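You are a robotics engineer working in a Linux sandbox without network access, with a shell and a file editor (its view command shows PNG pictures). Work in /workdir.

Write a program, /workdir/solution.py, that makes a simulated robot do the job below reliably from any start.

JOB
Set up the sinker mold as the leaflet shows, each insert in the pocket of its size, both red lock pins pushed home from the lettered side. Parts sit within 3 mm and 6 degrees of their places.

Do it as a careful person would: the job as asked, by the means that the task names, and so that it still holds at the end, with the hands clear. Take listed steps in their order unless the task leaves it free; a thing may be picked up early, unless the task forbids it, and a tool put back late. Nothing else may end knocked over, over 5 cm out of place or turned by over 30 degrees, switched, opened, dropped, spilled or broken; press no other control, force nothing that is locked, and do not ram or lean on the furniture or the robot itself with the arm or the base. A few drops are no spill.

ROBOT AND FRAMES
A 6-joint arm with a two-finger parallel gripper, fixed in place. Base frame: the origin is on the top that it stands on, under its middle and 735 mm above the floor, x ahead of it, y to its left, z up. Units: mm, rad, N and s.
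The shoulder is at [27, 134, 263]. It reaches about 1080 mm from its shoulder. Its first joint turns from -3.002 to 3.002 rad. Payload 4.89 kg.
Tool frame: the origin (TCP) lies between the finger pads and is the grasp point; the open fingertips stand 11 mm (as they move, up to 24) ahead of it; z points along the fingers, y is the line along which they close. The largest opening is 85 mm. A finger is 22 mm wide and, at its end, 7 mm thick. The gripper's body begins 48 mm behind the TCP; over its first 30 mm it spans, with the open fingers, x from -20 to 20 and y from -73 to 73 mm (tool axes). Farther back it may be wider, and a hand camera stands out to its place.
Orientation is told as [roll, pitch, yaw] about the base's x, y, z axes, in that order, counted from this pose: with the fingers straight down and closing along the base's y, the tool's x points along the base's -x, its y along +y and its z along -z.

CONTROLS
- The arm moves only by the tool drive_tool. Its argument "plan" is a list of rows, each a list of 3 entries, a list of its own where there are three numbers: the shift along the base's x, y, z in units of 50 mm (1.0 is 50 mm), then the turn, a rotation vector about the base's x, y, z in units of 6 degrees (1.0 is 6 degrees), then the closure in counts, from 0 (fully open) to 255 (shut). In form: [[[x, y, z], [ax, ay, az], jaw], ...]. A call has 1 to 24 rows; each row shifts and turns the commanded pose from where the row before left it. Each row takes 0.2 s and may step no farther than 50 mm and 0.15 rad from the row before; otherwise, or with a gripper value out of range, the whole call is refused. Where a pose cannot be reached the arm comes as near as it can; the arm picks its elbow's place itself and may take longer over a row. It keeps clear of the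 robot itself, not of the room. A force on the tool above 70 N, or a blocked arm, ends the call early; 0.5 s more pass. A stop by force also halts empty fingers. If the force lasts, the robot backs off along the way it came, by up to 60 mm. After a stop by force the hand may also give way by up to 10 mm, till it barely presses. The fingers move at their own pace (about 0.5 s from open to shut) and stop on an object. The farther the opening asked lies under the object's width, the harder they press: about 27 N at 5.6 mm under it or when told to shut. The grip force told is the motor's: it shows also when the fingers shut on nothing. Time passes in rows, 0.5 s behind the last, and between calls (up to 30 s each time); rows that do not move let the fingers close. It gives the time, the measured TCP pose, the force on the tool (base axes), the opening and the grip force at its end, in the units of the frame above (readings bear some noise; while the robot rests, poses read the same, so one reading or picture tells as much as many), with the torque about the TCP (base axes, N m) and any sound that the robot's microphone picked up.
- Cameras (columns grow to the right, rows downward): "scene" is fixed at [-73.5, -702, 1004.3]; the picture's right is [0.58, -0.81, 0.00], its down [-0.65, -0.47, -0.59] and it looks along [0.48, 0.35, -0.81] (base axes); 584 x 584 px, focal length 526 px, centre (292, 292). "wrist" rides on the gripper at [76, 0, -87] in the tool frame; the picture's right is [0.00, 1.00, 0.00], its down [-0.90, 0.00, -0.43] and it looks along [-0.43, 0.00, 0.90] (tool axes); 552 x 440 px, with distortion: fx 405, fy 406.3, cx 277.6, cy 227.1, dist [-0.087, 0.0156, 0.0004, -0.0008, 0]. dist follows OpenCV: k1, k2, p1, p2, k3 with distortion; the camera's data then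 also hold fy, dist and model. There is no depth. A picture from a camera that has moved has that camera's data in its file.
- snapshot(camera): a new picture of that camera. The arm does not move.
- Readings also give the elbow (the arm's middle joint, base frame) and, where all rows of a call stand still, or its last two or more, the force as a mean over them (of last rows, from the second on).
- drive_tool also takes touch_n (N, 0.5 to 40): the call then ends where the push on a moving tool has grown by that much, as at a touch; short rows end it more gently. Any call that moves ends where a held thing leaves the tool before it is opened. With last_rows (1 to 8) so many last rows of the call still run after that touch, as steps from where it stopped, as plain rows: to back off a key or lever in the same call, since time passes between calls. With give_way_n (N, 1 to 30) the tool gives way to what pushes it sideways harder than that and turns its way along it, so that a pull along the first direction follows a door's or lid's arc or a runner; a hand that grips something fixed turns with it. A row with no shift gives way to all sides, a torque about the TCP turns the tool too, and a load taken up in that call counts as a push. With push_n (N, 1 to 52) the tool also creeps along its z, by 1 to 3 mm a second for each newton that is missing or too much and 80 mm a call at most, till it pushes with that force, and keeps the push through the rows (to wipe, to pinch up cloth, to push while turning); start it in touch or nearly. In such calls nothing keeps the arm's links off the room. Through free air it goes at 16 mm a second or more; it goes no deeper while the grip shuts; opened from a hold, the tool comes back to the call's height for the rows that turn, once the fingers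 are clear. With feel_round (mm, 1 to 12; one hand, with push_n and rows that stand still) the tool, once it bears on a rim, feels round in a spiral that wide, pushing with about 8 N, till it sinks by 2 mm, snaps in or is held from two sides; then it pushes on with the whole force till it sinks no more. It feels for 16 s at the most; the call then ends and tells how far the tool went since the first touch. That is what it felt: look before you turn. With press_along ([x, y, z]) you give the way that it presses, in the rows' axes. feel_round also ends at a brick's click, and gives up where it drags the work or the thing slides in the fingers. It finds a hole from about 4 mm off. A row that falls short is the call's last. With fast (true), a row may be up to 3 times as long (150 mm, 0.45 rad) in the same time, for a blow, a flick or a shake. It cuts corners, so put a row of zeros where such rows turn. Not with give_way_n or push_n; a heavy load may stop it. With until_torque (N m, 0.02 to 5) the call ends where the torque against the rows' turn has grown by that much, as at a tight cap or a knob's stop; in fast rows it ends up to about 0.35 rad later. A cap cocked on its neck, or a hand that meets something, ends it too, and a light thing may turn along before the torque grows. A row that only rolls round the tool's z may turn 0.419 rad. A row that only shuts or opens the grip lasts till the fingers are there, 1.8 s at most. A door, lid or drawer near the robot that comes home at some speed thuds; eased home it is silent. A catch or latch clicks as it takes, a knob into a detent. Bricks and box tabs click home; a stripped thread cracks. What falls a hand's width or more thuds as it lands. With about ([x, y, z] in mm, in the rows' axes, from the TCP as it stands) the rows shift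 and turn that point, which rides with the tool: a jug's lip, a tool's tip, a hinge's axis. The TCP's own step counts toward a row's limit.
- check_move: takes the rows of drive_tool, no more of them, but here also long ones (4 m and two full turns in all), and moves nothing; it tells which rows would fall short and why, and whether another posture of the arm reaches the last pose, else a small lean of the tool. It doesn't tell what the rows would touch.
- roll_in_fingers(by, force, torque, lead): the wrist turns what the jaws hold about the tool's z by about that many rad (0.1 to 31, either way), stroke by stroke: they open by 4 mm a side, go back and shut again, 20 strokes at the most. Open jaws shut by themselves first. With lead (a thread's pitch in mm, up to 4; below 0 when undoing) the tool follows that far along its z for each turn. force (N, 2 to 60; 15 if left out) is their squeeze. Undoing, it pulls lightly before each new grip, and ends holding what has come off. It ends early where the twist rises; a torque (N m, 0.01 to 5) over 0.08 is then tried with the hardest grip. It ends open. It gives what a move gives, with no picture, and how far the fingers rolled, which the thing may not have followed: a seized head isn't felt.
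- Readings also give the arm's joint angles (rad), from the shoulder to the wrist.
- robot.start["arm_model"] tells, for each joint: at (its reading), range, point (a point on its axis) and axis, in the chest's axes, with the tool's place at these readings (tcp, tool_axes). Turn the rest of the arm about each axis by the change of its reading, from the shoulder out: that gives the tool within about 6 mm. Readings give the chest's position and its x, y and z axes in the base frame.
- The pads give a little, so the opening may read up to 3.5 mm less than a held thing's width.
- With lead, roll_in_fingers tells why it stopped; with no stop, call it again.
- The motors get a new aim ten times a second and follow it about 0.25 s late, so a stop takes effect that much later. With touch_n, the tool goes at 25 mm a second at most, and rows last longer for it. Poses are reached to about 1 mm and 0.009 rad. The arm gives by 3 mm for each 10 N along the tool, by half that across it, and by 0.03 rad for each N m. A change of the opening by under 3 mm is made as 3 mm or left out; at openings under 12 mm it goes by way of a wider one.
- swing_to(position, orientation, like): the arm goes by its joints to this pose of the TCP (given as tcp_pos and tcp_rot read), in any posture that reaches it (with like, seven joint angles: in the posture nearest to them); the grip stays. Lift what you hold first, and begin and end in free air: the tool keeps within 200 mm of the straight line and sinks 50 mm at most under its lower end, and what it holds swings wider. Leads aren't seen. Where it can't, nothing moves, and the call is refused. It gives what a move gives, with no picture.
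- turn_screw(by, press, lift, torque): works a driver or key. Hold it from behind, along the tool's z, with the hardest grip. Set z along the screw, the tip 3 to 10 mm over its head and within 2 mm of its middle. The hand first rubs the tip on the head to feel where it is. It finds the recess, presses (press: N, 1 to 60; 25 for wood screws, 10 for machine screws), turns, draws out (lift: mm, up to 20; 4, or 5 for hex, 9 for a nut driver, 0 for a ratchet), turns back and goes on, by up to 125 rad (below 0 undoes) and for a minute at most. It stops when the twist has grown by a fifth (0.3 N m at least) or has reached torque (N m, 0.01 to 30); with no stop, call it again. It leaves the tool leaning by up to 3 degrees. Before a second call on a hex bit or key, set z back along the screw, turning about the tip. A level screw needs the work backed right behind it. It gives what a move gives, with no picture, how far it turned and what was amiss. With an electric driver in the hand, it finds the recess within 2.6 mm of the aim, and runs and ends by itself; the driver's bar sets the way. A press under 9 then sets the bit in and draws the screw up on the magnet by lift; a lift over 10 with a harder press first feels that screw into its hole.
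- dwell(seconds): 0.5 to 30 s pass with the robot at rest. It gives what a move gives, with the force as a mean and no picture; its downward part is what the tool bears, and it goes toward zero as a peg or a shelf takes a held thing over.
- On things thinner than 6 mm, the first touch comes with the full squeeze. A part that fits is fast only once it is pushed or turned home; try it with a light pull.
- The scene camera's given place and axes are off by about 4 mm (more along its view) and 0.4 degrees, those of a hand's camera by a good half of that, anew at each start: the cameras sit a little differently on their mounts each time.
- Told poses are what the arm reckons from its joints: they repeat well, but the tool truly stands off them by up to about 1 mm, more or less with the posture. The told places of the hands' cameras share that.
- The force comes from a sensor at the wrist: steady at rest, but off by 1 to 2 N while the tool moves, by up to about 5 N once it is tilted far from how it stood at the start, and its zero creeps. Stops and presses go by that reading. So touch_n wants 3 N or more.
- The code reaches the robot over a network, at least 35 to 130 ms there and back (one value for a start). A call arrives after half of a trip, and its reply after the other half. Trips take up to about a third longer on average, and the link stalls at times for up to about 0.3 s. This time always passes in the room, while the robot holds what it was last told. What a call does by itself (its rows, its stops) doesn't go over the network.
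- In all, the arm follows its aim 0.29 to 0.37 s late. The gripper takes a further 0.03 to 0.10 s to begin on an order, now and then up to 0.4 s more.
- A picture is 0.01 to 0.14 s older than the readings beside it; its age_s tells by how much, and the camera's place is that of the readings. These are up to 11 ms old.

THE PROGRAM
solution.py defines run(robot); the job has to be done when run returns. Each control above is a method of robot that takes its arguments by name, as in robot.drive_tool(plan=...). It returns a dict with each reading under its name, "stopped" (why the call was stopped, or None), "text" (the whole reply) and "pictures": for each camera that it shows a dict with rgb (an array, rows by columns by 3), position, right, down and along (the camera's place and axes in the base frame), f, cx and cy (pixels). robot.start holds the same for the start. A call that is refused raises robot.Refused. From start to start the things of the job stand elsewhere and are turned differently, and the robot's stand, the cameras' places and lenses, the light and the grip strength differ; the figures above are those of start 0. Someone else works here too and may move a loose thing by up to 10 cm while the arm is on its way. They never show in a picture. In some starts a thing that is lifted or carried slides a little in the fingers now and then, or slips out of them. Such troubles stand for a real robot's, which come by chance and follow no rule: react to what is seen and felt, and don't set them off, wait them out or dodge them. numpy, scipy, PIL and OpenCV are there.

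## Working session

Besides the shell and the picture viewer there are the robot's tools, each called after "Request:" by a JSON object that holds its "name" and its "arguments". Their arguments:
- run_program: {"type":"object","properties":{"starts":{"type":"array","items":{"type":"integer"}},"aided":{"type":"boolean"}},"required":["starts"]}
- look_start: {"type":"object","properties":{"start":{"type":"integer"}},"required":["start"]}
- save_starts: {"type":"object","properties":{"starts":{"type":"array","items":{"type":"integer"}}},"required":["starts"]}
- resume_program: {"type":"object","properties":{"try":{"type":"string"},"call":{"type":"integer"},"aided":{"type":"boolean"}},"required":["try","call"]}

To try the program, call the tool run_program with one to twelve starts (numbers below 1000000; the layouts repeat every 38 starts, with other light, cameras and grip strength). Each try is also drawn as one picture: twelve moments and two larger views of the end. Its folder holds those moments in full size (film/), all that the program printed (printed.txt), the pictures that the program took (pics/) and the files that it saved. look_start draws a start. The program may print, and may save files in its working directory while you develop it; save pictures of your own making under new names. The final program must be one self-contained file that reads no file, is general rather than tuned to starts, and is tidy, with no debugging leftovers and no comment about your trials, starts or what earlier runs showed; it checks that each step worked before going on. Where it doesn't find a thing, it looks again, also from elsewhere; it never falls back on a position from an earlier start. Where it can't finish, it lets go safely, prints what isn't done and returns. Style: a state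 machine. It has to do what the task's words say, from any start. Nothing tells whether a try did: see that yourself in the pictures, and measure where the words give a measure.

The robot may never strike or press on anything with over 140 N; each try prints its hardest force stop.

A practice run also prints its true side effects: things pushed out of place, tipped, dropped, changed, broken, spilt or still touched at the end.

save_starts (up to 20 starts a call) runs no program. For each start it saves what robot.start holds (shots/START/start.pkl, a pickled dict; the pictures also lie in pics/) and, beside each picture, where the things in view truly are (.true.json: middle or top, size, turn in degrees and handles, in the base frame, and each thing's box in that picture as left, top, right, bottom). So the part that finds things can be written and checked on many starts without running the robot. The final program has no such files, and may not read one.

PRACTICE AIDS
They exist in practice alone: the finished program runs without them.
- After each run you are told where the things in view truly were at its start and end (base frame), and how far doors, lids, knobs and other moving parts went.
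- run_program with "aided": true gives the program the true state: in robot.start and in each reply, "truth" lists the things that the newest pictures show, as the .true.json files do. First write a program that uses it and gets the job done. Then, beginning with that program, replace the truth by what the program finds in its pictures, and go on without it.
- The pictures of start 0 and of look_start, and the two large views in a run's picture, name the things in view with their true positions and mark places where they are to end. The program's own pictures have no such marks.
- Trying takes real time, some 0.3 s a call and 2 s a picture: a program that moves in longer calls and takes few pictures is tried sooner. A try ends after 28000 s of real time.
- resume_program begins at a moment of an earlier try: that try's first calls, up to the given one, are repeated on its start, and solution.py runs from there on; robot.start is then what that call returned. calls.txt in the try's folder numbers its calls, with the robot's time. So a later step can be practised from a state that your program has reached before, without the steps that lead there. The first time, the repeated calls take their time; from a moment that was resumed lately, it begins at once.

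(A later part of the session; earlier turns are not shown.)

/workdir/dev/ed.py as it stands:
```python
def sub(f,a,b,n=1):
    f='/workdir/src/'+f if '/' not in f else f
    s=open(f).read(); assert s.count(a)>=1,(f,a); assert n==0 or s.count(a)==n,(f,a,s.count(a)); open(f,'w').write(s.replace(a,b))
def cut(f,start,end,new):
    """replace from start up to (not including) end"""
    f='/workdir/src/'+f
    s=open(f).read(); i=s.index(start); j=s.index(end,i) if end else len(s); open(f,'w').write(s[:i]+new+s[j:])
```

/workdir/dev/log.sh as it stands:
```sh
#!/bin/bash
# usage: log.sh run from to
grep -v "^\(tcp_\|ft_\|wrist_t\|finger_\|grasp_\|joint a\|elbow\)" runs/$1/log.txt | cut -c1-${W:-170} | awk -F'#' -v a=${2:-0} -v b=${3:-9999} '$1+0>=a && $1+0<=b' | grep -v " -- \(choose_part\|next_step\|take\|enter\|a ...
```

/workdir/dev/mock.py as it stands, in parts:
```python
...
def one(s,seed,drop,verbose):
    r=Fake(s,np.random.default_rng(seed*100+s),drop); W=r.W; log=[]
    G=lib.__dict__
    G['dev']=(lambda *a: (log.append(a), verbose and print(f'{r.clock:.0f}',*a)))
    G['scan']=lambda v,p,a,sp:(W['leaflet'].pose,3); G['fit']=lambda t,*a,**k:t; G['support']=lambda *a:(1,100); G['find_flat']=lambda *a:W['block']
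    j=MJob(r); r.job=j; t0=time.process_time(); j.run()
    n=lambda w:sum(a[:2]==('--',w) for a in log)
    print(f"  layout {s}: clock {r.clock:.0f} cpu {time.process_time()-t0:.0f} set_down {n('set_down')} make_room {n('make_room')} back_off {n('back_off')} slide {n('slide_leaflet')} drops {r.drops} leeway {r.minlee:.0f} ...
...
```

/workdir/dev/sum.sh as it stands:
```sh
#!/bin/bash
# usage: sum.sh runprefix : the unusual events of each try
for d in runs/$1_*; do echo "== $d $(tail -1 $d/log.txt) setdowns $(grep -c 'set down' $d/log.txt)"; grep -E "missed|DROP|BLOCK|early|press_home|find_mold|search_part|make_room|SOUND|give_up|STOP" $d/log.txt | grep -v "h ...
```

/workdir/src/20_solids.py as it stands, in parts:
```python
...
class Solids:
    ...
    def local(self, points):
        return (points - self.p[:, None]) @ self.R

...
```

Request:
{"name": "run_program", "arguments": {"starts": [56,68,60,63,38,43,44,50,57,66,67,70], "aided": true}}

```text
start 56: the program ran to its end; ended at 698 s after 396 calls; force stops 0; side effects: none; picture: runs/019_start56/film.png
truly, at the start (base frame, mm): quarter ounce insert middle [205.0, -431.0, 30.0], turned 104.0 degrees; half ounce insert middle [183.0, -140.0, 12.0], turned 2.0 degrees; one ounce insert middle [112.0, -477.0, 18.0], turned 178.0 degrees; two ounce insert middle [423.0, -485.0, 16.0], turned 1.0 degrees; sprue plate middle [335.0, -227.0, 28.0], turned 0.0 degrees; lock pin middle [145.0, -235.0, 27.0], turned 0.0 degrees; lock pin middle [545.0, -235.0, 27.0], turned 0.0 degrees; core pin middle [525.0, -386.0, 45.0], turned 0.0 degrees; core pin middle [579.0, -387.0, 45.0], turned 0.0 degrees; core pin middle [525.0, -326.0, 45.0], turned 0.0 degrees; core pin middle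 [580.0, -326.0, 45.0], turned 0.0 degrees; pouring cup middle [69.0, -287.0, 27.0], turned 15.0 degrees; mold leaflet middle [374.0, -17.0, 133.0], turned 1.0 degrees
truly, at the end (base frame, mm): sprue plate middle [345.0, -348.0, 66.0], turned 0.0 degrees; lock pin middle [251.0, -359.0, 75.0], turned -2.0 degrees; lock pin middle [439.0, -359.0, 75.0], turned 0.0 degrees; core pin middle [325.0, -347.0, 65.0], turned -30.0 degrees; core pin middle [405.0, -348.0, 65.0], turned 164.0 degrees; core pin middle [285.0, -348.0, 65.0], turned 75.0 degrees; core pin middle [365.0, -348.0, 65.0], turned -31.0 degrees; pouring cup middle [344.0, -348.0, 77.0], turned 62.0 degrees; mold leaflet middle [376.0, -17.0, 133.0], turned 0.0 degrees
The mold is set up.

start 68: the program ran to its end; ended at 435 s after 223 calls; force stops 0; side effects: none; picture: runs/019_start68/film.png
truly, at the start (base frame, mm): quarter ounce insert middle [403.0, -433.0, 30.0], turned 175.0 degrees; half ounce insert middle [152.0, -276.0, 18.0], turned 33.0 degrees; one ounce insert middle [331.0, -471.0, 18.0], turned 48.0 degrees; two ounce insert middle [345.0, -415.0, 30.0], turned 144.0 degrees; sprue plate middle [435.0, -227.0, 28.0], turned 0.0 degrees; lock pin middle [245.0, -235.0, 27.0], turned 0.0 degrees; lock pin middle [645.0, -235.0, 27.0], turned 0.0 degrees; core pin middle [625.0, -386.0, 45.0], turned 0.0 degrees; core pin middle [679.0, -387.0, 45.0], turned 0.0 degrees; core pin middle [625.0, -326.0, 45.0], turned 0.0 degrees; core pin middle [680.0, -326.0, 45.0], turned 0.0 degrees; pouring cup middle [282.0, -220.0, 27.0], turned -147.0 degrees; mold leaflet middle [470.0, -38.0, 133.0], turned 3.0 degrees; mold parts board middle [445.0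, -312.0, 21.0], turned 0.0 degrees; mold block middle [445.0, -347.0, 50.0], turned 0.0 degrees
truly, at the end (base frame, mm): two ounce insert middle [506.0, -348.0, 42.0], turned 10.0 degrees; sprue plate middle [445.0, -347.0, 66.0], turned 0.0 degrees; lock pin middle [352.0, -358.0, 75.0], turned 1.0 degrees; lock pin middle [539.0, -358.0, 75.0], turned 0.0 degrees; core pin middle [425.0, -347.0, 65.0], turned -15.0 degrees; core pin middle [505.0, -347.0, 65.0], turned 164.0 degrees; core pin middle [384.0, -347.0, 65.0], turned 75.0 degrees; core pin middle [465.0, -347.0, 65.0], turned -15.0 degrees; pouring cup middle [445.0, -347.0, 77.0], turned -145.0 degrees; mold leaflet middle [476.0, -37.0, 133.0], turned 3.0 degrees
The mold is set up.

start 60: the program ran to its end; ended at 455 s after 243 calls; force stops 0; side effects: none; picture: runs/019_start60/film.png
truly, at the start (base frame, mm): quarter ounce insert middle [155.0, -329.0, 18.0], turned -80.0 degrees; half ounce insert middle [350.0, -89.0, 12.0], turned -2.0 degrees; one ounce insert middle [333.0, -222.0, 30.0], turned 107.0 degrees; two ounce insert middle [574.0, -426.0, 18.0], turned -110.0 degrees; sprue plate middle [485.0, -177.0, 28.0], turned 0.0 degrees; lock pin middle [295.0, -185.0, 27.0], turned 0.0 degrees; lock pin middle [695.0, -185.0, 27.0], turned 0.0 degrees; core pin middle [675.0, -336.0, 45.0], turned 0.0 degrees; core pin middle [729.0, -337.0, 45.0], turned 0.0 degrees; core pin middle [675.0, -276.0, 45.0], turned 0.0 degrees; core pin middle [730.0, -276.0, 45.0], turned 0.0 degrees; pouring cup middle [400.0, -424.0, 15.0], turned -27.0 degrees; mold block middle [495.0, -297.0, 50.0], turned 0.0 degrees; mold parts board middle [495.0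, -262.0, 21.0], turned 0.0 degrees
truly, at the end (base frame, mm): sprue plate middle [494.0, -297.0, 66.0], turned 0.0 degrees; lock pin middle [400.0, -308.0, 75.0], turned 0.0 degrees; lock pin middle [588.0, -308.0, 75.0], turned -1.0 degrees; core pin middle [474.0, -296.0, 65.0], turned -30.0 degrees; core pin middle [555.0, -296.0, 65.0], turned 164.0 degrees; core pin middle [434.0, -297.0, 65.0], turned 75.0 degrees; core pin middle [514.0, -297.0, 65.0], turned -15.0 degrees; pouring cup middle [494.0, -296.0, 77.0], turned -12.0 degrees; mold leaflet middle [488.0, 29.0, 133.0], turned 1.0 degrees
The mold is set up.

start 63: the program ran to its end; ended at 555 s after 296 calls; force stops 0; side effects: none; picture: runs/019_start63/film.png
truly, at the start (base frame, mm): quarter ounce insert middle [334.0, -255.0, 30.0], turned -173.0 degrees; half ounce insert middle [382.0, -99.0, 12.0], turned -178.0 degrees; one ounce insert middle [244.0, -424.0, 18.0], turned 120.0 degrees; two ounce insert middle [601.0, -399.0, 30.0], turned -45.0 degrees; sprue plate middle [485.0, -177.0, 28.0], turned 0.0 degrees; lock pin middle [295.0, -185.0, 27.0], turned 0.0 degrees; lock pin middle [695.0, -185.0, 27.0], turned 0.0 degrees; core pin middle [675.0, -336.0, 45.0], turned 0.0 degrees; core pin middle [729.0, -337.0, 45.0], turned 0.0 degrees; core pin middle [675.0, -276.0, 45.0], turned 0.0 degrees; core pin middle [730.0, -276.0, 45.0], turned 0.0 degrees; pouring cup middle [160.0, -217.0, 15.0], turned 64.0 degrees; mold leaflet middle [533.0, 21.0, 133.0], turned 2.0 degrees; mold block middle [495.0, -297.0, 50.0], turned 0.0 degrees; mold parts board middle [495.0, -262.0, 21.0], turned 0.0 degrees
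truly, at the end (base frame, mm): two ounce insert middle [554.0, -297.0, 42.0], turned 135.0 degrees; sprue plate middle [494.0, -297.0, 66.0], turned 0.0 degrees; lock pin middle [400.0, -308.0, 75.0], turned 0.0 degrees; lock pin middle [588.0, -308.0, 75.0], turned 0.0 degrees; core pin middle [474.0, -297.0, 65.0], turned -15.0 degrees; core pin middle [554.0, -297.0, 65.0], turned 165.0 degrees; core pin middle [434.0, -297.0, 65.0], turned 77.0 degrees; core pin middle [514.0, -296.0, 65.0], turned -15.0 degrees; pouring cup middle [160.0, -217.0, 15.0], turned 64.0 degrees; mold leaflet middle [533.0, 21.0, 133.0], turned 2.0 degrees
Not done (the pouring cup is not to be found): pouring cup.

start 38: the program ran to its end; ended at 514 s after 288 calls; force stops 0; side effects: none; picture: runs/019_start38/film.png
truly, at the start (base frame, mm): quarter ounce insert middle [78.0, -406.0, 18.0], turned 25.0 degrees; half ounce insert middle [333.0, -416.0, 30.0], turned 63.0 degrees; one ounce insert middle [94.0, -358.0, 18.0], turned 2.0 degrees; two ounce insert middle [231.0, -473.0, 18.0], turned -90.0 degrees; sprue plate middle [385.0, -227.0, 28.0], turned 0.0 degrees; lock pin middle [195.0, -235.0, 27.0], turned 0.0 degrees; lock pin middle [595.0, -235.0, 27.0], turned 0.0 degrees; core pin middle [575.0, -386.0, 45.0], turned 0.0 degrees; core pin middle [629.0, -387.0, 45.0], turned 0.0 degrees; core pin middle [575.0, -326.0, 45.0], turned 0.0 degrees; core pin middle [630.0, -326.0, 45.0], turned 0.0 degrees; pouring cup middle [171.0, -429.0, 27.0], turned 157.0 degrees; mold leaflet middle [404.0, -41.0, 133.0], turned 3.0 degrees
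truly, at the end (base frame, mm): sprue plate middle [394.0, -347.0, 66.0], turned 0.0 degrees; lock pin middle [301.0, -359.0, 75.0], turned 0.0 degrees; lock pin middle [488.0, -358.0, 75.0], turned -1.0 degrees; core pin middle [374.0, -347.0, 65.0], turned -15.0 degrees; core pin middle [454.0, -346.0, 65.0], turned 165.0 degrees; core pin middle [334.0, -347.0, 65.0], turned 76.0 degrees; core pin middle [414.0, -347.0, 65.0], turned -29.0 degrees; pouring cup middle [394.0, -347.0, 77.0], turned -173.0 degrees; mold leaflet middle [404.0, -41.0, 133.0], turned 3.0 degrees
The mold is set up.

start 43: the program ran to its end; ended at 539 s after 279 calls; force stops 0; side effects: none; picture: runs/019_start43/film.png
truly, at the start (base frame, mm): quarter ounce insert middle [178.0, -297.0, 18.0], turned 80.0 degrees; half ounce insert middle [510.0, -440.0, 30.0], turned 145.0 degrees; one ounce insert middle [367.0, -138.0, 14.0], turned -179.0 degrees; two ounce insert middle [169.0, -373.0, 16.0], turned 95.0 degrees; sprue plate middle [485.0, -227.0, 28.0], turned 0.0 degrees; lock pin middle [295.0, -235.0, 27.0], turned 0.0 degrees; lock pin middle [695.0, -235.0, 27.0], turned 0.0 degrees; core pin middle [675.0, -386.0, 45.0], turned 0.0 degrees; core pin middle [729.0, -387.0, 45.0], turned 0.0 degrees; core pin middle [675.0, -326.0, 45.0], turned 0.0 degrees; core pin middle [730.0, -326.0, 45.0], turned 0.0 degrees; pouring cup middle [310.0, -153.0, 15.0], turned 136.0 degrees; mold block middle [495.0, -347.0, 50.0], turned 0.0 degrees
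truly, at the end (base frame, mm): sprue plate middle [495.0, -347.0, 66.0], turned 0.0 degrees; lock pin middle [402.0, -358.0, 75.0], turned 1.0 degrees; lock pin middle [590.0, -358.0, 75.0], turned 0.0 degrees; core pin middle [475.0, -346.0, 65.0], turned -15.0 degrees; core pin middle [555.0, -347.0, 65.0], turned 165.0 degrees; core pin middle [435.0, -347.0, 65.0], turned 75.0 degrees; core pin middle [516.0, -346.0, 65.0], turned -15.0 degrees; pouring cup middle [495.0, -347.0, 77.0], turned 139.0 degrees; mold leaflet middle [504.0, -20.0, 133.0], turned 1.0 degrees
The mold is set up.

start 44: the program ran to its end; ended at 558 s after 273 calls; force stops 0; side effects: none; picture: runs/019_start44/film.png
truly, at the start (base frame, mm): quarter ounce insert middle [243.0, -469.0, 18.0], turned -136.0 degrees; half ounce insert middle [125.0, -367.0, 12.0], turned -94.0 degrees; one ounce insert middle [304.0, -483.0, 14.0], turned 180.0 degrees; two ounce insert middle [439.0, -430.0, 30.0], turned 36.0 degrees; sprue plate middle [435.0, -227.0, 28.0], turned 0.0 degrees; lock pin middle [245.0, -235.0, 27.0], turned 0.0 degrees; lock pin middle [645.0, -235.0, 27.0], turned 0.0 degrees; core pin middle [625.0, -386.0, 45.0], turned 0.0 degrees; core pin middle [679.0, -387.0, 45.0], turned 0.0 degrees; core pin middle [625.0, -326.0, 45.0], turned 0.0 degrees; core pin middle [680.0, -326.0, 45.0], turned 0.0 degrees; pouring cup middle [255.0, -331.0, 27.0], turned 128.0 degrees; mold leaflet middle [430.0, -34.0, 133.0], turned 5.0 degrees
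truly, at the end (base frame, mm): sprue plate middle [445.0, -347.0, 66.0], turned 0.0 degrees; lock pin middle [351.0, -359.0, 75.0], turned 1.0 degrees; lock pin middle [539.0, -358.0, 75.0], turned 0.0 degrees; core pin middle [425.0, -347.0, 65.0], turned -15.0 degrees; core pin middle [505.0, -347.0, 65.0], turned 165.0 degrees; core pin middle [385.0, -348.0, 65.0], turned 75.0 degrees; core pin middle [465.0, -347.0, 65.0], turned -15.0 degrees; pouring cup middle [444.0, -348.0, 77.0], turned 157.0 degrees; mold leaflet middle [429.0, -36.0, 133.0], turned 5.0 degrees
The mold is set up.

start 50: the program ran to its end; ended at 549 s after 306 calls; force stops 0; side effects: none; picture: runs/019_start50/film.png
truly, at the start (base frame, mm): quarter ounce insert middle [420.0, -181.0, 30.0], turned 96.0 degrees; half ounce insert middle [126.0, -370.0, 18.0], turned 12.0 degrees; one ounce insert middle [278.0, -388.0, 30.0], turned 135.0 degrees; two ounce insert middle [470.0, -414.0, 30.0], turned 34.0 degrees; sprue plate middle [435.0, -227.0, 28.0], turned 0.0 degrees; lock pin middle [245.0, -235.0, 27.0], turned 0.0 degrees; lock pin middle [645.0, -235.0, 27.0], turned 0.0 degrees; core pin middle [625.0, -386.0, 45.0], turned 0.0 degrees; core pin middle [679.0, -387.0, 45.0], turned 0.0 degrees; core pin middle [625.0, -326.0, 45.0], turned 0.0 degrees; core pin middle [680.0, -326.0, 45.0], turned 0.0 degrees; pouring cup middle [150.0, -484.0, 11.0], turned 158.0 degrees; mold leaflet middle [429.0, -36.0, 133.0], turned -3.0 degrees
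truly, at the end (base frame, mm): sprue plate middle [445.0, -347.0, 66.0], turned 0.0 degrees; lock pin middle [352.0, -358.0, 75.0], turned 1.0 degrees; lock pin middle [539.0, -359.0, 75.0], turned 0.0 degrees; core pin middle [426.0, -347.0, 65.0], turned -16.0 degrees; core pin middle [505.0, -348.0, 65.0], turned 164.0 degrees; core pin middle [385.0, -346.0, 65.0], turned 75.0 degrees; core pin middle [465.0, -347.0, 65.0], turned -15.0 degrees; pouring cup middle [445.0, -347.0, 77.0], turned 155.0 degrees; mold leaflet middle [431.0, -35.0, 133.0], turned -4.0 degrees
The mold is set up.

start 57: the program ran to its end; ended at 460 s after 257 calls; force stops 0; side effects: none; picture: runs/019_start57/film.png
truly, at the start (base frame, mm): quarter ounce insert middle [610.0, 103.0, 30.0], turned 163.0 degrees; half ounce insert middle [295.0, -10.0, 30.0], turned 156.0 degrees; one ounce insert middle [368.0, -20.0, 30.0], turned -70.0 degrees; two ounce insert middle [535.0, -81.0, 18.0], turned 168.0 degrees; sprue plate middle [433.0, 183.0, 28.0], turned 45.0 degrees; lock pin middle [304.0, 43.0, 27.0], turned 45.0 degrees; lock pin middle [586.0, 326.0, 27.0], turned 45.0 degrees; core pin middle [680.0, 205.0, 45.0], turned 45.0 degrees; core pin middle [719.0, 242.0, 45.0], turned 45.0 degrees; core pin middle [637.0, 247.0, 45.0], turned 45.0 degrees; core pin middle [676.0, 286.0, 45.0], turned 45.0 degrees; pouring cup middle [310.0, -133.0, 11.0], turned 141.0 degrees; mold leaflet middle [309.0, 335.0, 133.0], turned 43.0 degrees; mold parts board middle [500.0, 130.0, 21.0], turned 45.0 degrees; mold block middle [525.0, 105.0, 50.0], turned 45.0 degrees
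truly, at the end (base frame, mm): sprue plate middle [524.0, 104.0, 66.0], turned 45.0 degrees; lock pin middle [466.0, 30.0, 75.0], turned 45.0 degrees; lock pin middle [599.0, 163.0, 75.0], turned 45.0 degrees; core pin middle [509.0, 90.0, 65.0], turned 29.0 degrees; core pin middle [567.0, 147.0, 65.0], turned -151.0 degrees; core pin middle [481.0, 61.0, 65.0], turned 120.0 degrees; core pin middle [538.0, 118.0, 65.0], turned 30.0 degrees; pouring cup middle [524.0, 104.0, 77.0], turned 88.0 degrees; mold leaflet middle [309.0, 335.0, 133.0], turned 43.0 degrees
The mold is set up.

start 66: the program ran to its end; ended at 524 s after 263 calls; force stops 0; side effects: none; picture: runs/019_start66/film.png
truly, at the start (base frame, mm): quarter ounce insert middle [350.0, -285.0, 30.0], turned -148.0 degrees; half ounce insert middle [150.0, -399.0, 18.0], turned 68.0 degrees; one ounce insert middle [215.0, -447.0, 30.0], turned -175.0 degrees; two ounce insert middle [277.0, -430.0, 30.0], turned 21.0 degrees; sprue plate middle [435.0, -227.0, 28.0], turned 0.0 degrees; lock pin middle [245.0, -235.0, 27.0], turned 0.0 degrees; lock pin middle [645.0, -235.0, 27.0], turned 0.0 degrees; core pin middle [625.0, -386.0, 45.0], turned 0.0 degrees; core pin middle [679.0, -387.0, 45.0], turned 0.0 degrees; core pin middle [625.0, -326.0, 45.0], turned 0.0 degrees; core pin middle [680.0, -326.0, 45.0], turned 0.0 degrees; pouring cup middle [443.0, -132.0, 18.0], turned -87.0 degrees; mold leaflet middle [421.0, -22.0, 133.0], turned 0.0 degrees
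truly, at the end (base frame, mm): sprue plate middle [446.0, -347.0, 66.0], turned 0.0 degrees; lock pin middle [352.0, -358.0, 75.0], turned 1.0 degrees; lock pin middle [539.0, -358.0, 75.0], turned 0.0 degrees; core pin middle [425.0, -346.0, 65.0], turned -15.0 degrees; core pin middle [506.0, -346.0, 65.0], turned 165.0 degrees; core pin middle [386.0, -347.0, 65.0], turned 75.0 degrees; core pin middle [466.0, -347.0, 65.0], turned -15.0 degrees; pouring cup middle [446.0, -347.0, 77.0], turned 47.0 degrees; mold leaflet middle [421.0, -24.0, 133.0], turned -1.0 degrees
The mold is set up.

start 67: the program ran to its end; ended at 674 s after 342 calls; force stops 0; side effects: none; picture: runs/019_start67/film.png
truly, at the start (base frame, mm): quarter ounce insert middle [530.0, -432.0, 10.0], turned 2.0 degrees; half ounce insert middle [337.0, -182.0, 30.0], turned -94.0 degrees; one ounce insert middle [304.0, -384.0, 30.0], turned 177.0 degrees; two ounce insert middle [440.0, -366.0, 30.0], turned 26.0 degrees; sprue plate middle [485.0, -177.0, 28.0], turned 0.0 degrees; lock pin middle [295.0, -185.0, 27.0], turned 0.0 degrees; lock pin middle [695.0, -185.0, 27.0], turned 0.0 degrees; core pin middle [675.0, -336.0, 45.0], turned 0.0 degrees; core pin middle [729.0, -337.0, 45.0], turned 0.0 degrees; core pin middle [675.0, -276.0, 45.0], turned 0.0 degrees; core pin middle [730.0, -276.0, 45.0], turned 0.0 degrees; pouring cup middle [180.0, -306.0, 11.0], turned 94.0 degrees; mold leaflet middle [477.0, 4.0, 133.0], turned 2.0 degrees; mold parts board middle [495.0, -262.0, 21.0], turned 0.0 degrees; mold block middle [495.0, -297.0, 50.0], turned 0.0 degrees
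truly, at the end (base frame, mm): sprue plate middle [495.0, -296.0, 66.0], turned 0.0 degrees; lock pin middle [401.0, -308.0, 75.0], turned 1.0 degrees; lock pin middle [589.0, -307.0, 75.0], turned 0.0 degrees; core pin middle [475.0, -296.0, 65.0], turned -15.0 degrees; core pin middle [556.0, -295.0, 65.0], turned 165.0 degrees; core pin middle [435.0, -297.0, 65.0], turned 78.0 degrees; core pin middle [515.0, -296.0, 65.0], turned -15.0 degrees; pouring cup middle [132.0, -232.0, 11.0], turned -33.0 degrees; mold leaflet middle [480.0, 5.0, 133.0], turned 2.0 degrees
Not done (the pouring cup is not to be found): pouring cup.

start 70: the program ran to its end; ended at 471 s after 247 calls; force stops 0; side effects: none; picture: runs/019_start70/film.png
truly, at the start (base frame, mm): quarter ounce insert middle [285.0, -406.0, 30.0], turned -126.0 degrees; half ounce insert middle [282.0, -484.0, 12.0], turned 180.0 degrees; one ounce insert middle [67.0, -412.0, 18.0], turned -34.0 degrees; two ounce insert middle [149.0, -390.0, 30.0], turned -60.0 degrees; sprue plate middle [385.0, -227.0, 28.0], turned 0.0 degrees; lock pin middle [195.0, -235.0, 27.0], turned 0.0 degrees; lock pin middle [595.0, -235.0, 27.0], turned 0.0 degrees; core pin middle [575.0, -386.0, 45.0], turned 0.0 degrees; core pin middle [629.0, -387.0, 45.0], turned 0.0 degrees; core pin middle [575.0, -326.0, 45.0], turned 0.0 degrees; core pin middle [630.0, -326.0, 45.0], turned 0.0 degrees; pouring cup middle [338.0, -152.0, 15.0], turned 154.0 degrees; mold leaflet middle [410.0, -20.0, 133.0], turned 1.0 degrees
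truly, at the end (base frame, mm): sprue plate middle [395.0, -346.0, 66.0], turned 0.0 degrees; lock pin middle [301.0, -358.0, 75.0], turned 0.0 degrees; lock pin middle [489.0, -357.0, 75.0], turned 0.0 degrees; core pin middle [374.0, -346.0, 65.0], turned -14.0 degrees; core pin middle [455.0, -345.0, 65.0], turned 164.0 degrees; core pin middle [335.0, -346.0, 65.0], turned 76.0 degrees; core pin middle [415.0, -347.0, 65.0], turned -29.0 degrees; pouring cup middle [396.0, -346.0, 77.0], turned 152.0 degrees; mold leaflet middle [410.0, -21.0, 133.0], turned 1.0 degrees
The mold is set up.
```

```bash
cd /workdir; N=7 dev/sum.sh 019; echo; grep -n "cup" runs/019_start63/log.txt | cut -c1-150 | head -12; echo; grep -v "^The mold is set up.$" dev/mock0.txt | grep -A1 "Not done" | cut -c1-120; grep -A1 "Not done\|Error" dev/mock2.txt | cut -c1-120; wc -l dev/mock?.txt
```

```text
== runs/019_start38 514#288 end; cpu 34.20 setdowns 0
61#29 -- search_part
117#61 entered 1/2 oz insert 15.70 [ 0.49 -0.19 15.81]
164#90 entered 1 oz insert 7.90 [ 0.35 -0.11  8.2 ]
220#125 entered 2 oz insert 8.20 [0.34 0.21 8.08]
430#245 entered core pin 4 33.49 [-0.04  1.41 33.89]
== runs/019_start43 539#279 end; cpu 44.47 setdowns 4
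490#252 entered pouring cup 8.50 [-0.36 -0.08  8.88]
504#261 entered pouring cup 9.90 [ 1.68 -0.45  9.58]
== runs/019_start44 558#273 end; cpu 39.49 setdowns 3
== runs/019_start50 548#306 end; cpu 37.60 setdowns 1
90#46 missed 0.00 [-0.24 -0.02 -0.11]
125#64 entered 1/2 oz insert 17.10 [-0.12 -0.21 17.23]
138#73 entered 1/2 oz insert 18.10 [ 1.31 -0.34 18.37]
205#114 entered 2 oz insert 16.90 [ 0.11  0.31 16.81]
222#125 entered 2 oz insert 17.10 [ 0.3  -0.13 16.83]
420#238 entered core pin 4 33.80 [ 0.18 -0.14 34.16]
433#247 entered core pin 4 35.90 [ 2.17 -0.53 35.88]
== runs/019_start56 698#396 end; cpu 51.31 setdowns 4
283#150 entered 2 oz insert 17.00 [-0.25  0.09 16.82]
297#159 entered 2 oz insert 18.10 [ 0.94  0.02 17.9 ]
335#184 entered sprue plate 26.20 [ 0.35  0.15 26.48]
348#193 entered sprue plate 26.80 [ 0.64 -0.09 27.03]
361#202 entered sprue plate 25.90 [-0.44  0.42 26.15]
567#319 entered core pin 4 35.00 [ 0.43 -0.17 34.41]
580#328 entered core pin 4 34.80 [ 1.1  -0.84 35.3 ]
623#355 entered pouring cup 9.50 [-0.51  0.16  9.65]
636#364 entered pouring cup 10.40 [ 1.35 -0.63 10.21]
== runs/019_start57 460#257 end; cpu 34.26 setdowns 1
339#190 entered core pin 4 33.50 [ 0.21 -0.04 33.52]
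352#199 entered core pin 4 33.50 [ 1.47  0.14 33.83]
365#208 entered core pin 4 34.20 [-0.92 -0.32 34.34]
== runs/019_start60 454#243 end; cpu 41.78 setdowns 2
== runs/019_start63 556#296 end; cpu 64.41 setdowns 2
380#209 -- make_room
380#209 -- search_part
384#211 -- make_room
384#211 -- search_part
396#216 -- make_room
396#216 -- search_part
544#292 -- give_up
== runs/019_start66 524#263 end; cpu 49.16 setdowns 2
164#83 entered 2 oz insert 16.30 [-0.6   0.44 16.54]
179#92 entered 2 oz insert 17.80 [ 1.27 -0.38 17.62]
== runs/019_start67 674#342 end; cpu 64.68 setdowns 1
425#222 missed 0.00 [-0.32  0.27  0.11]
443#231 -- make_room
443#231 -- search_part
454#237 -- make_room
454#237 -- search_part
559#285 -- make_room
559#285 -- search_part
274#142 entered lock pin 2 25.80 [-0.24  0.08 25.61]
== runs/019_start68 435#223 end; cpu 28.63 setdowns 0
== runs/019_start70 471#247 end; cpu 32.99 setdowns 1
277#144 entered lock pin 2 23.50 [-0.02  0.12 23.66]

19:26#17   stock pouring cup [ 158.3 -217.2   15. ] tilt 0 yaw 5.4 0.64 T[-1.7 -0.2  0. ] t0
252:380#209 target pouring cup
257:384#211   stock pouring cup [ 158.8 -217.    15. ] tilt 0 yaw 5.9 0.56 T[-1.2  0.   0. ] t0
259:384#211 target pouring cup
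264:387#213   stock pouring cup [ 158.7 -216.8   15. ] tilt 0 yaw 3.5 0.49 T[-1.3  0.2  0. ] t0
265:396#216   stock pouring cup [ 158.9 -216.5   15. ] tilt 0 yaw -1.2 0.55 T[-1.1  0.5  0. ] t0
267:396#216 target pouring cup
272:408#219   stock pouring cup [ 159.2 -216.8   15. ] tilt 0 yaw 0.8 0.35 T[-0.8  0.2 -0. ] t0
273:410#221   stock pouring cup [ 159.4 -217.3   15. ] tilt 0 yaw -1.1 0.46 T[-0.6 -0.3  0. ] t0
274:436#230   stock pouring cup [ 158.5 -216.5   15. ] tilt 0 yaw -0.7 0.48 T[-1.5  0.5  0. ] t0
275:439#232   stock pouring cup [ 158.8 -216.9   15. ] tilt 0 yaw 5.3 0.36 T[-1.2  0.1  0. ] t0
277:473#250   stock pouring cup [ 907.9 -298.1   11.1] tilt 90 yaw 10.0 0.34 T[747.9 -81.1  -3.9] t0

Not done (no headway in make_room): core pin 4, pouring cup.
  layout 3: clock 487 cpu 13 set_down 2 make_room 9 back_off 0 slide 0 drops 2 leeway 11
--
Not done (no headway in choose_part): core pin 2, core pin 3, core pin 4, pouring cup.
  layout 18: clock 790 cpu 188 set_down 27 make_room 0 back_off 0 slide 2 drops 2 leeway 3
--
Not done (no headway in make_room): core pin 4, pouring cup.
  layout 21: clock 439 cpu 7 set_down 0 make_room 9 back_off 0 slide 0 drops 1 leeway 43
Not done (no headway in choose_part): core pin 2, core pin 3, core pin 4, pouring cup.
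  layout 22: clock 952 cpu 29 set_down 2 make_room 0 back_off 0 slide 0 drops 2 leeway 3
--
Not done (no headway in make_room): core pin 4, pouring cup.
  layout 35: clock 551 cpu 13 set_down 2 make_room 9 back_off 0 slide 2 drops 2 leeway 53
  76 dev/mock0.txt
  76 dev/mock2.txt
 152 total
```

```bash
cd /workdir && t=$(grep -m1 "target pouring cup" runs/019_start67/log.txt | cut -d# -f1); W=150 dev/log.sh 019_start67 $t 999 | head -50
```

```text
404#213 seated? core pin 4 0.99 68 [ 0.16  0.44 -1.47] 0.22
404#213 target pouring cup
404#213 -- inspect
415#218   recognise pouring cup [ 179.9 -304.8   11.1] tilt 90 yaw 11.4 0.72 T[-0.1  1.2  0.1] t90 (0.75 164)
415#218 grip [ 174.97 -305.14   25.91] [-0.01 -0.   -1.  ] [-1.   -0.07  0.01] 38.20 [-20.    -0.    14.82]
418#220   recognise pouring cup [ 179.8 -304.8   11. ] tilt 90 yaw 17.6 0.71 T[-0.2  1.2  0. ] t90 (0.73 166)
425#222 missed 0.00 [-0.32  0.27  0.11]
436#227   stock pouring cup [ 131.8 -231.    11.1] tilt 90 yaw -32.5 0.68 T[-0.2  1.   0.1] t90
436#227 target pouring cup
436#227 -- inspect
443#231   recognise pouring cup [ 132.5 -230.8   11.1] tilt 90 yaw -32.2 0.71 T[0.5 1.2 0.1] t90 (0.74 167)
443#231 -- make_room
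443#231 -- search_part
447#233   stock pouring cup [ 132.5 -230.6   11.1] tilt 90 yaw -32.8 0.60 T[0.5 1.4 0.1] t90
447#233 target pouring cup
447#233 -- inspect
454#237   recognise pouring cup [ 132.6 -230.8   11.1] tilt 90 yaw -32.7 0.73 T[0.6 1.2 0.1] t90 (0.75 167)
454#237 -- make_room
454#237 -- search_part
457#239   stock pouring cup [ 132.  -230.7   11.1] tilt 90 yaw -31.8 0.48 T[-0.   1.3  0.1] t90
460#241   stock pouring cup [ 132.  -230.8   11.1] tilt 90 yaw -32.7 0.41 T[-0.   1.2  0.1] t90
463#243   stock pouring cup [ 132.6 -231.4   11.1] tilt 90 yaw -33.3 0.52 T[0.6 0.6 0.1] t90
489#251   stock pouring cup [ 131.1 -230.4   11.1] tilt 90 yaw -31.6 0.51 T[-0.9  1.6  0.1] t90
492#253   stock pouring cup [ 130.7 -231.4   11.1] tilt 90 yaw -33.2 0.41 T[-1.3  0.6  0.1] t90
520#268   stock pouring cup [ 935.8 -298.2   11.1] tilt 90 yaw -58.0 0.30 T[803.8 -66.2   0.1] t90
531#274   stock pouring cup [ 909.3 -295.7   11.1] tilt 90 yaw 10.8 0.36 T[777.3 -63.7   0.1] t90
535#276   stock pouring cup [ 933.1 -226.4   11.1] tilt 90 yaw -22.4 0.53 T[801.1   5.6   0.1] t90
546#280   stock pouring cup [ 132.3 -230.7   11.1] tilt 90 yaw -33.0 0.42 T[0.3 1.3 0.1] t90
546#280 target pouring cup
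546#280 -- inspect
559#285   recognise pouring cup [ 132.5 -230.7   11.1] tilt 90 yaw -32.4 0.74 T[0.5 1.3 0.1] t90 (0.75 167)
559#285 -- make_room
559#285 -- search_part
569#288   stock pouring cup [ 239.7 -178.6   43.1] tilt 90 yaw -19.0 0.49 T[107.7  53.4  32.1] t90
569#288 target pouring cup
569#288 -- inspect
586#294   recognise pouring cup [ 241.5 -193.7   43.1] tilt 90 yaw 2.1 0.13 T[109.5  38.3  32.1] t90 (0.51 119)
586#294 -- search_part
591#296   stock pouring cup [ 131.9 -231.2   11.1] tilt 90 yaw -32.9 0.33 T[-0.1  0.8  0.1] t90
598#300   stock core pin [ 134.5 -236.2   29. ] tilt 180 yaw 0.1 0.43 T[-300.5   60.8  -36. ] t0
625#320   stock core pin [ 910.3 -131.6    6.9] tilt 90 yaw -38.6 0.37 T[354.3 163.4 -58.1] t0
641#328 -- give_up
641#328 -- measure_leaflet
651#331   leaflet leaflet [504.8 -88.7 131.8] tilt 0 yaw 2.6 1.00 T[  3.8 -95.7  -1.2] t0 (0.98 230)
651#331 -- slide_leaflet
663#336 leaflet load [-1.3 -1.  -3.2] 2.90
667#339 -- measure_leaflet
673#341   leaflet leaflet [483.6 -90.6 131.8] tilt 0 yaw 2.8 1.00 T[  3.6 -95.6  -1.2] t0 (0.98 219)
673#341 -- park
674#342 end; cpu 64.68
```

```bash
cd /workdir && F='load|mold |entered|push|sideways|held|recognise|block'; W=135 dev/log.sh 019_start50 40 240 | grep -E "$F" | grep -v stock | awk '!(/ mold mold/ && p ~ / mold mold/){print}{p=$0}' | head -48; echo; W=135 dev/log.sh 019_start57 318 385 | grep -E "$F"| awk '!(/ mold /&& p ~ / mold /){print}{p=$0}'
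```

```text
49#27   block mold block [ 445.  -346.9   27. ] tilt 0 yaw 0.1 1.00 T[  0.    0.1 -23. ] t0 (0.93 1863) [ 1.33 -1.03 -0.43 -0.11  0.06 
60#29   recognise 1/4 oz insert [ 419.5 -181.1   30. ] tilt 0 yaw -7.4 0.90 T[-0.5 -0.1  0. ] t0 (0.90 140)
66#32 held 19.60 [0.17 0.   0.17] [0.22 0.19 1.18]
70#34   load 0.91 0.91 [-0.14 -0.6   0.1 ] [ 0.02 -0.01 -0.  ] T[0.2 0.1 0.2] t0
70#34 mold mold block 0.87 333 [-0.11  0.14  0.13] 0.01
79#38 push False 21.70 21.50 [ 0.51 -0.44  1.23]
79#38 entered 1/4 oz insert -0.20 [ 0.11 -0.32 -0.07]
85#43   recognise 1/2 oz insert [ 126.4 -369.7   18. ] tilt 0 yaw -10.1 0.88 T[ 0.4  0.3 -0. ] t0 (0.88 161)
105#53   recognise 1/2 oz insert [ 124.8 -302.6   18. ] tilt 0 yaw -15.7 0.90 T[ 0.8  0.4 -0. ] t0 (0.90 161)
109#55 held 23.20 [ 0.41 -0.59 -0.16] [0.07 0.32 0.4 ]
116#58   load 0.92 0.92 [-0.99 -0.08 -0.04] [ 0.07 -0.45 -0.02] T[0.1 0.1 0.5] t0
116#58 mold mold block 0.88 281 [ 0.18  0.01 -0.15] -0.01
123#62 push False 4.40 21.50 [-0.31  0.15  1.26]
124#63 sideways [-0.23  0.1  -0.  ] [1.   0.28 4.2 ]
125#64 push False 4.40 21.50 [-0.31 -0.05  0.86]
125#64 entered 1/2 oz insert 17.10 [-0.12 -0.21 17.23]
128#67   load 0.93 0.93 [-0.15 -0.02  0.2 ] [ 0.05  0.02 -0.01] T[-0.4  0.8  0. ] t1
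128#67 mold mold block 0.88 280 [ 0.03  0.11 -0.09] 0.02
135#71 push False 3.40 21.50 [-0.96  0.03  1.57]
136#72 sideways [-0.78  0.08 -0.  ] [0.89 0.22 3.03]
138#73 push False 3.40 21.50 [-0.86  0.13  1.77]
138#73 entered 1/2 oz insert 18.10 [ 1.31 -0.34 18.37]
141#76   load 0.93 0.93 [-0.03 -0.02  0.11] [ 0.04  0.11 -0.01] T[-0.8 -0.2 -0.1] t0
141#76 mold mold block 0.90 279 [-0.37 -0.24 -0.1 ] -0.00
148#80 push False 4.90 21.50 [0.25 0.39 0.26]
149#81 sideways [-0.4   2.22  0.  ] [ 1.13 -0.32  4.37]
153#82 push False 21.20 21.50 [0.25 0.59 1.36]
153#82 entered 1/2 oz insert 0.30 [-1.56  0.53  0.43]
158#87   recognise 1 oz insert [ 277.9 -387.5   30. ] tilt 0 yaw -11.8 0.89 T[-0.1  0.5  0. ] t0 (0.89 182)
164#90 held 27.20 [-0.52 -0.66 -0.16] [0.05 0.13 0.23]
167#92   load 0.90 0.90 [-0.89  0.02  0.07] [-0.05 -0.26 -0.  ] T[-0.8  0.4 -0. ] t0
167#92 mold mold block 0.91 367 [-0.01  0.06  0.16] 0.00
175#96 push False 5.70 21.50 [-0.78  0.62  0.49]
176#97 sideways [-0.77  0.69 -0.  ] [-0.17 -0.34  5.57]
179#98 push False 21.70 21.50 [-0.68  0.82  2.39]
179#98 entered 1 oz insert -0.20 [-0.17  0.33  0.  ]
185#103   recognise 2 oz insert [ 469.8 -413.8   30. ] tilt 1 yaw -6.4 0.86 T[-0.2  0.2  0. ] t0 (0.86 203)
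191#106 held 32.00 [ 0.01 -0.66 -0.33] [ 0.76 -0.34  0.34]
194#108   load 0.94 0.94 [-0.59  0.02  0.31] [-0.01 -0.7  -0.  ] T[-0.8  0.6 -0.3] t1
194#108 mold mold block 0.80 296 [-0.21 -0.21 -0.05] 0.02
202#112 push False 4.10 21.50 [-0.35  0.08  0.48]
203#113 sideways [-0.4  -0.06 -0.  ] [-0.   -0.07  4.24]
205#114 push False 4.60 21.50 [-0.75  0.08  2.18]
205#114 entered 2 oz insert 16.90 [ 0.11  0.31 16.81]
208#117   load 0.93 0.93 [-0.08 -0.01  0.11] [ 0.01 -0.02  0.  ] T[-0.5  0.7 -0.6] t0
208#117 mold mold block 0.81 300 [ 0.13 -0.14 -0.09] -0.08
216#121 push False 3.50 21.50 [-0.41  0.11 -0.18]
217#122 sideways [-0.36  0.22 -0.  ] [-0.33  0.05  3.93]

318#179 held 14.00 [-0.14 -0.64  0.25] [-0.08 -0.06  0.83]
326#182   load 0.84 0.84 [-0.4   0.   -0.35] [-0.    0.44 -0.  ] T[ 0.1 -0.6 -0.2] t2
326#182 mold sprue plate 0.87 174 [0.19 0.37 0.13] -0.04
334#186 push False 5.20 39.50 [ 0.28 -0.26  0.37]
335#187 sideways [ 0.04 -0.14 -0.  ] [0.52 0.37 5.16]
336#188 push False 5.70 39.50 [-0.12  0.14 -0.33]
338#189 sideways [0.79 0.91 0.  ] [0.24 0.37 5.36]
339#190 push False 6.00 39.50 [-0.22  0.14 -0.43]
339#190 entered core pin 4 33.50 [ 0.21 -0.04 33.52]
342#193   load 0.85 0.85 [ 0.01  0.   -0.13] [ 0.    0.03 -0.  ] T[ 0.3 -0.3 -0. ] t1
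342#193 mold sprue plate 0.88 173 [ 0.11 -0.31  0.06] -0.18
350#197 push False 5.90 39.50 [-0.05  0.8   0.54]
351#198 sideways [-0.12  0.53  0.  ] [ 0.13 -0.16  5.7 ]
352#199 push False 6.00 39.50 [0.45 0.5  0.24]
352#199 entered core pin 4 33.50 [ 1.47  0.14 33.83]
355#202   load 0.89 0.89 [-0.41  0.   -0.19] [ 0.  -0.7 -0. ] T[-0.4 -0.4  0.8] t1
355#202 mold sprue plate 0.90 175 [ 0.01 -0.24  0.05] 0.02
362#206 push False 4.90 39.50 [-0.5   0.77  0.31]
364#207 sideways [-0.35  0.57  0.  ] [-0.01  0.05  4.8 ]
365#208 push False 5.30 39.50 [ 0.    0.47 -0.29]
365#208 entered core pin 4 34.20 [-0.92 -0.32 34.34]
368#211   load 0.90 0.90 [-0.05  0.   -0.14] [ 0.   -0.17  0.  ] T[-0.1 -0.  -0.2] t1
368#211 mold sprue plate 0.91 169 [0.13 0.01 0.04] 0.03
379#215 push False 40.10 39.50 [-0.14 -0.02 -0.03]
379#215 entered core pin 4 -0.60 [ 0.19  0.89 -0.49]
```

```bash
cd /workdir && cat >> dev/mock.py <<'E'
E
python - <<'E'
import sys; sys.path.insert(0,'dev')
from ed import *
sub('/workdir/dev/mock.py',"    n=lambda w:","    if j.todo and j.target: print('   stuck on',j.target.kind.name,'board',W['board'].pose.p,W['board'].pose.yaw,'local',W['board'].pose.local(j.target.middle),W['board'].pose.R.T@j.target.pose.z)\n    n=lambda w:")
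E
(RANDOM_HEAD=1 OMP_NUM_THREADS=1 python dev/mock.py 2 0.008 3 21 35 22 > dev/a.txt &); RANDOM_HEAD=1 OMP_NUM_THREADS=1 timeout 120 python -u dev/mock.py 2 0.008 18 v | grep -A400 DROPPED | grep -E "grip|DROP|target|set down" | tail -12; grep stuck dev/a.txt
```

```text
538 set down [ 0.   0.  -4.6]
540 target core pin
547 grip [ 295.   -422.     38.18] [-0. -0. -1.] [ 0.  1. -0.] 29.8 [-47.     0.    19.28]
556 set down [ 0.   0.  -4.6]
559 target core pin
565 grip [ 295.   -422.     38.18] [-0. -0. -1.] [ 0.  1. -0.] 29.8 [-47.     0.    19.28]
574 set down [ 0.   0.  -4.6]
577 target core pin
583 grip [ 295.   -422.     38.18] [-0. -0. -1.] [ 0.  1. -0.] 29.8 [-47.     0.    19.28]
593 set down [ 0.   0.  -4.6]
595 target core pin
602 grip [ 295.   -422.     38.18] [-0. -0. -1.] [ 0.  1. -0.] 29.8 [-47.     0.    19.28]
   stuck on core pin board [ 445. -262.    0.] 0.0 local [-57.82 -73.16  18.9 ] [ 1.   -0.06  0.  ]
   stuck on core pin board [ 495. -262.    0.] 0.0 local [ -8.98 -83.24  18.9 ] [-0.87 -0.49  0.  ]
   stuck on core pin board [ 495. -312.    0.] 0.0 local [-23.04   4.65  18.9 ] [ 0.97  0.22 -0.  ]
   stuck on core pin board [ 495. -262.    0.] 0.0 local [-121.29   18.04   18.9 ] [ 0.86 -0.51 -0.  ]
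```

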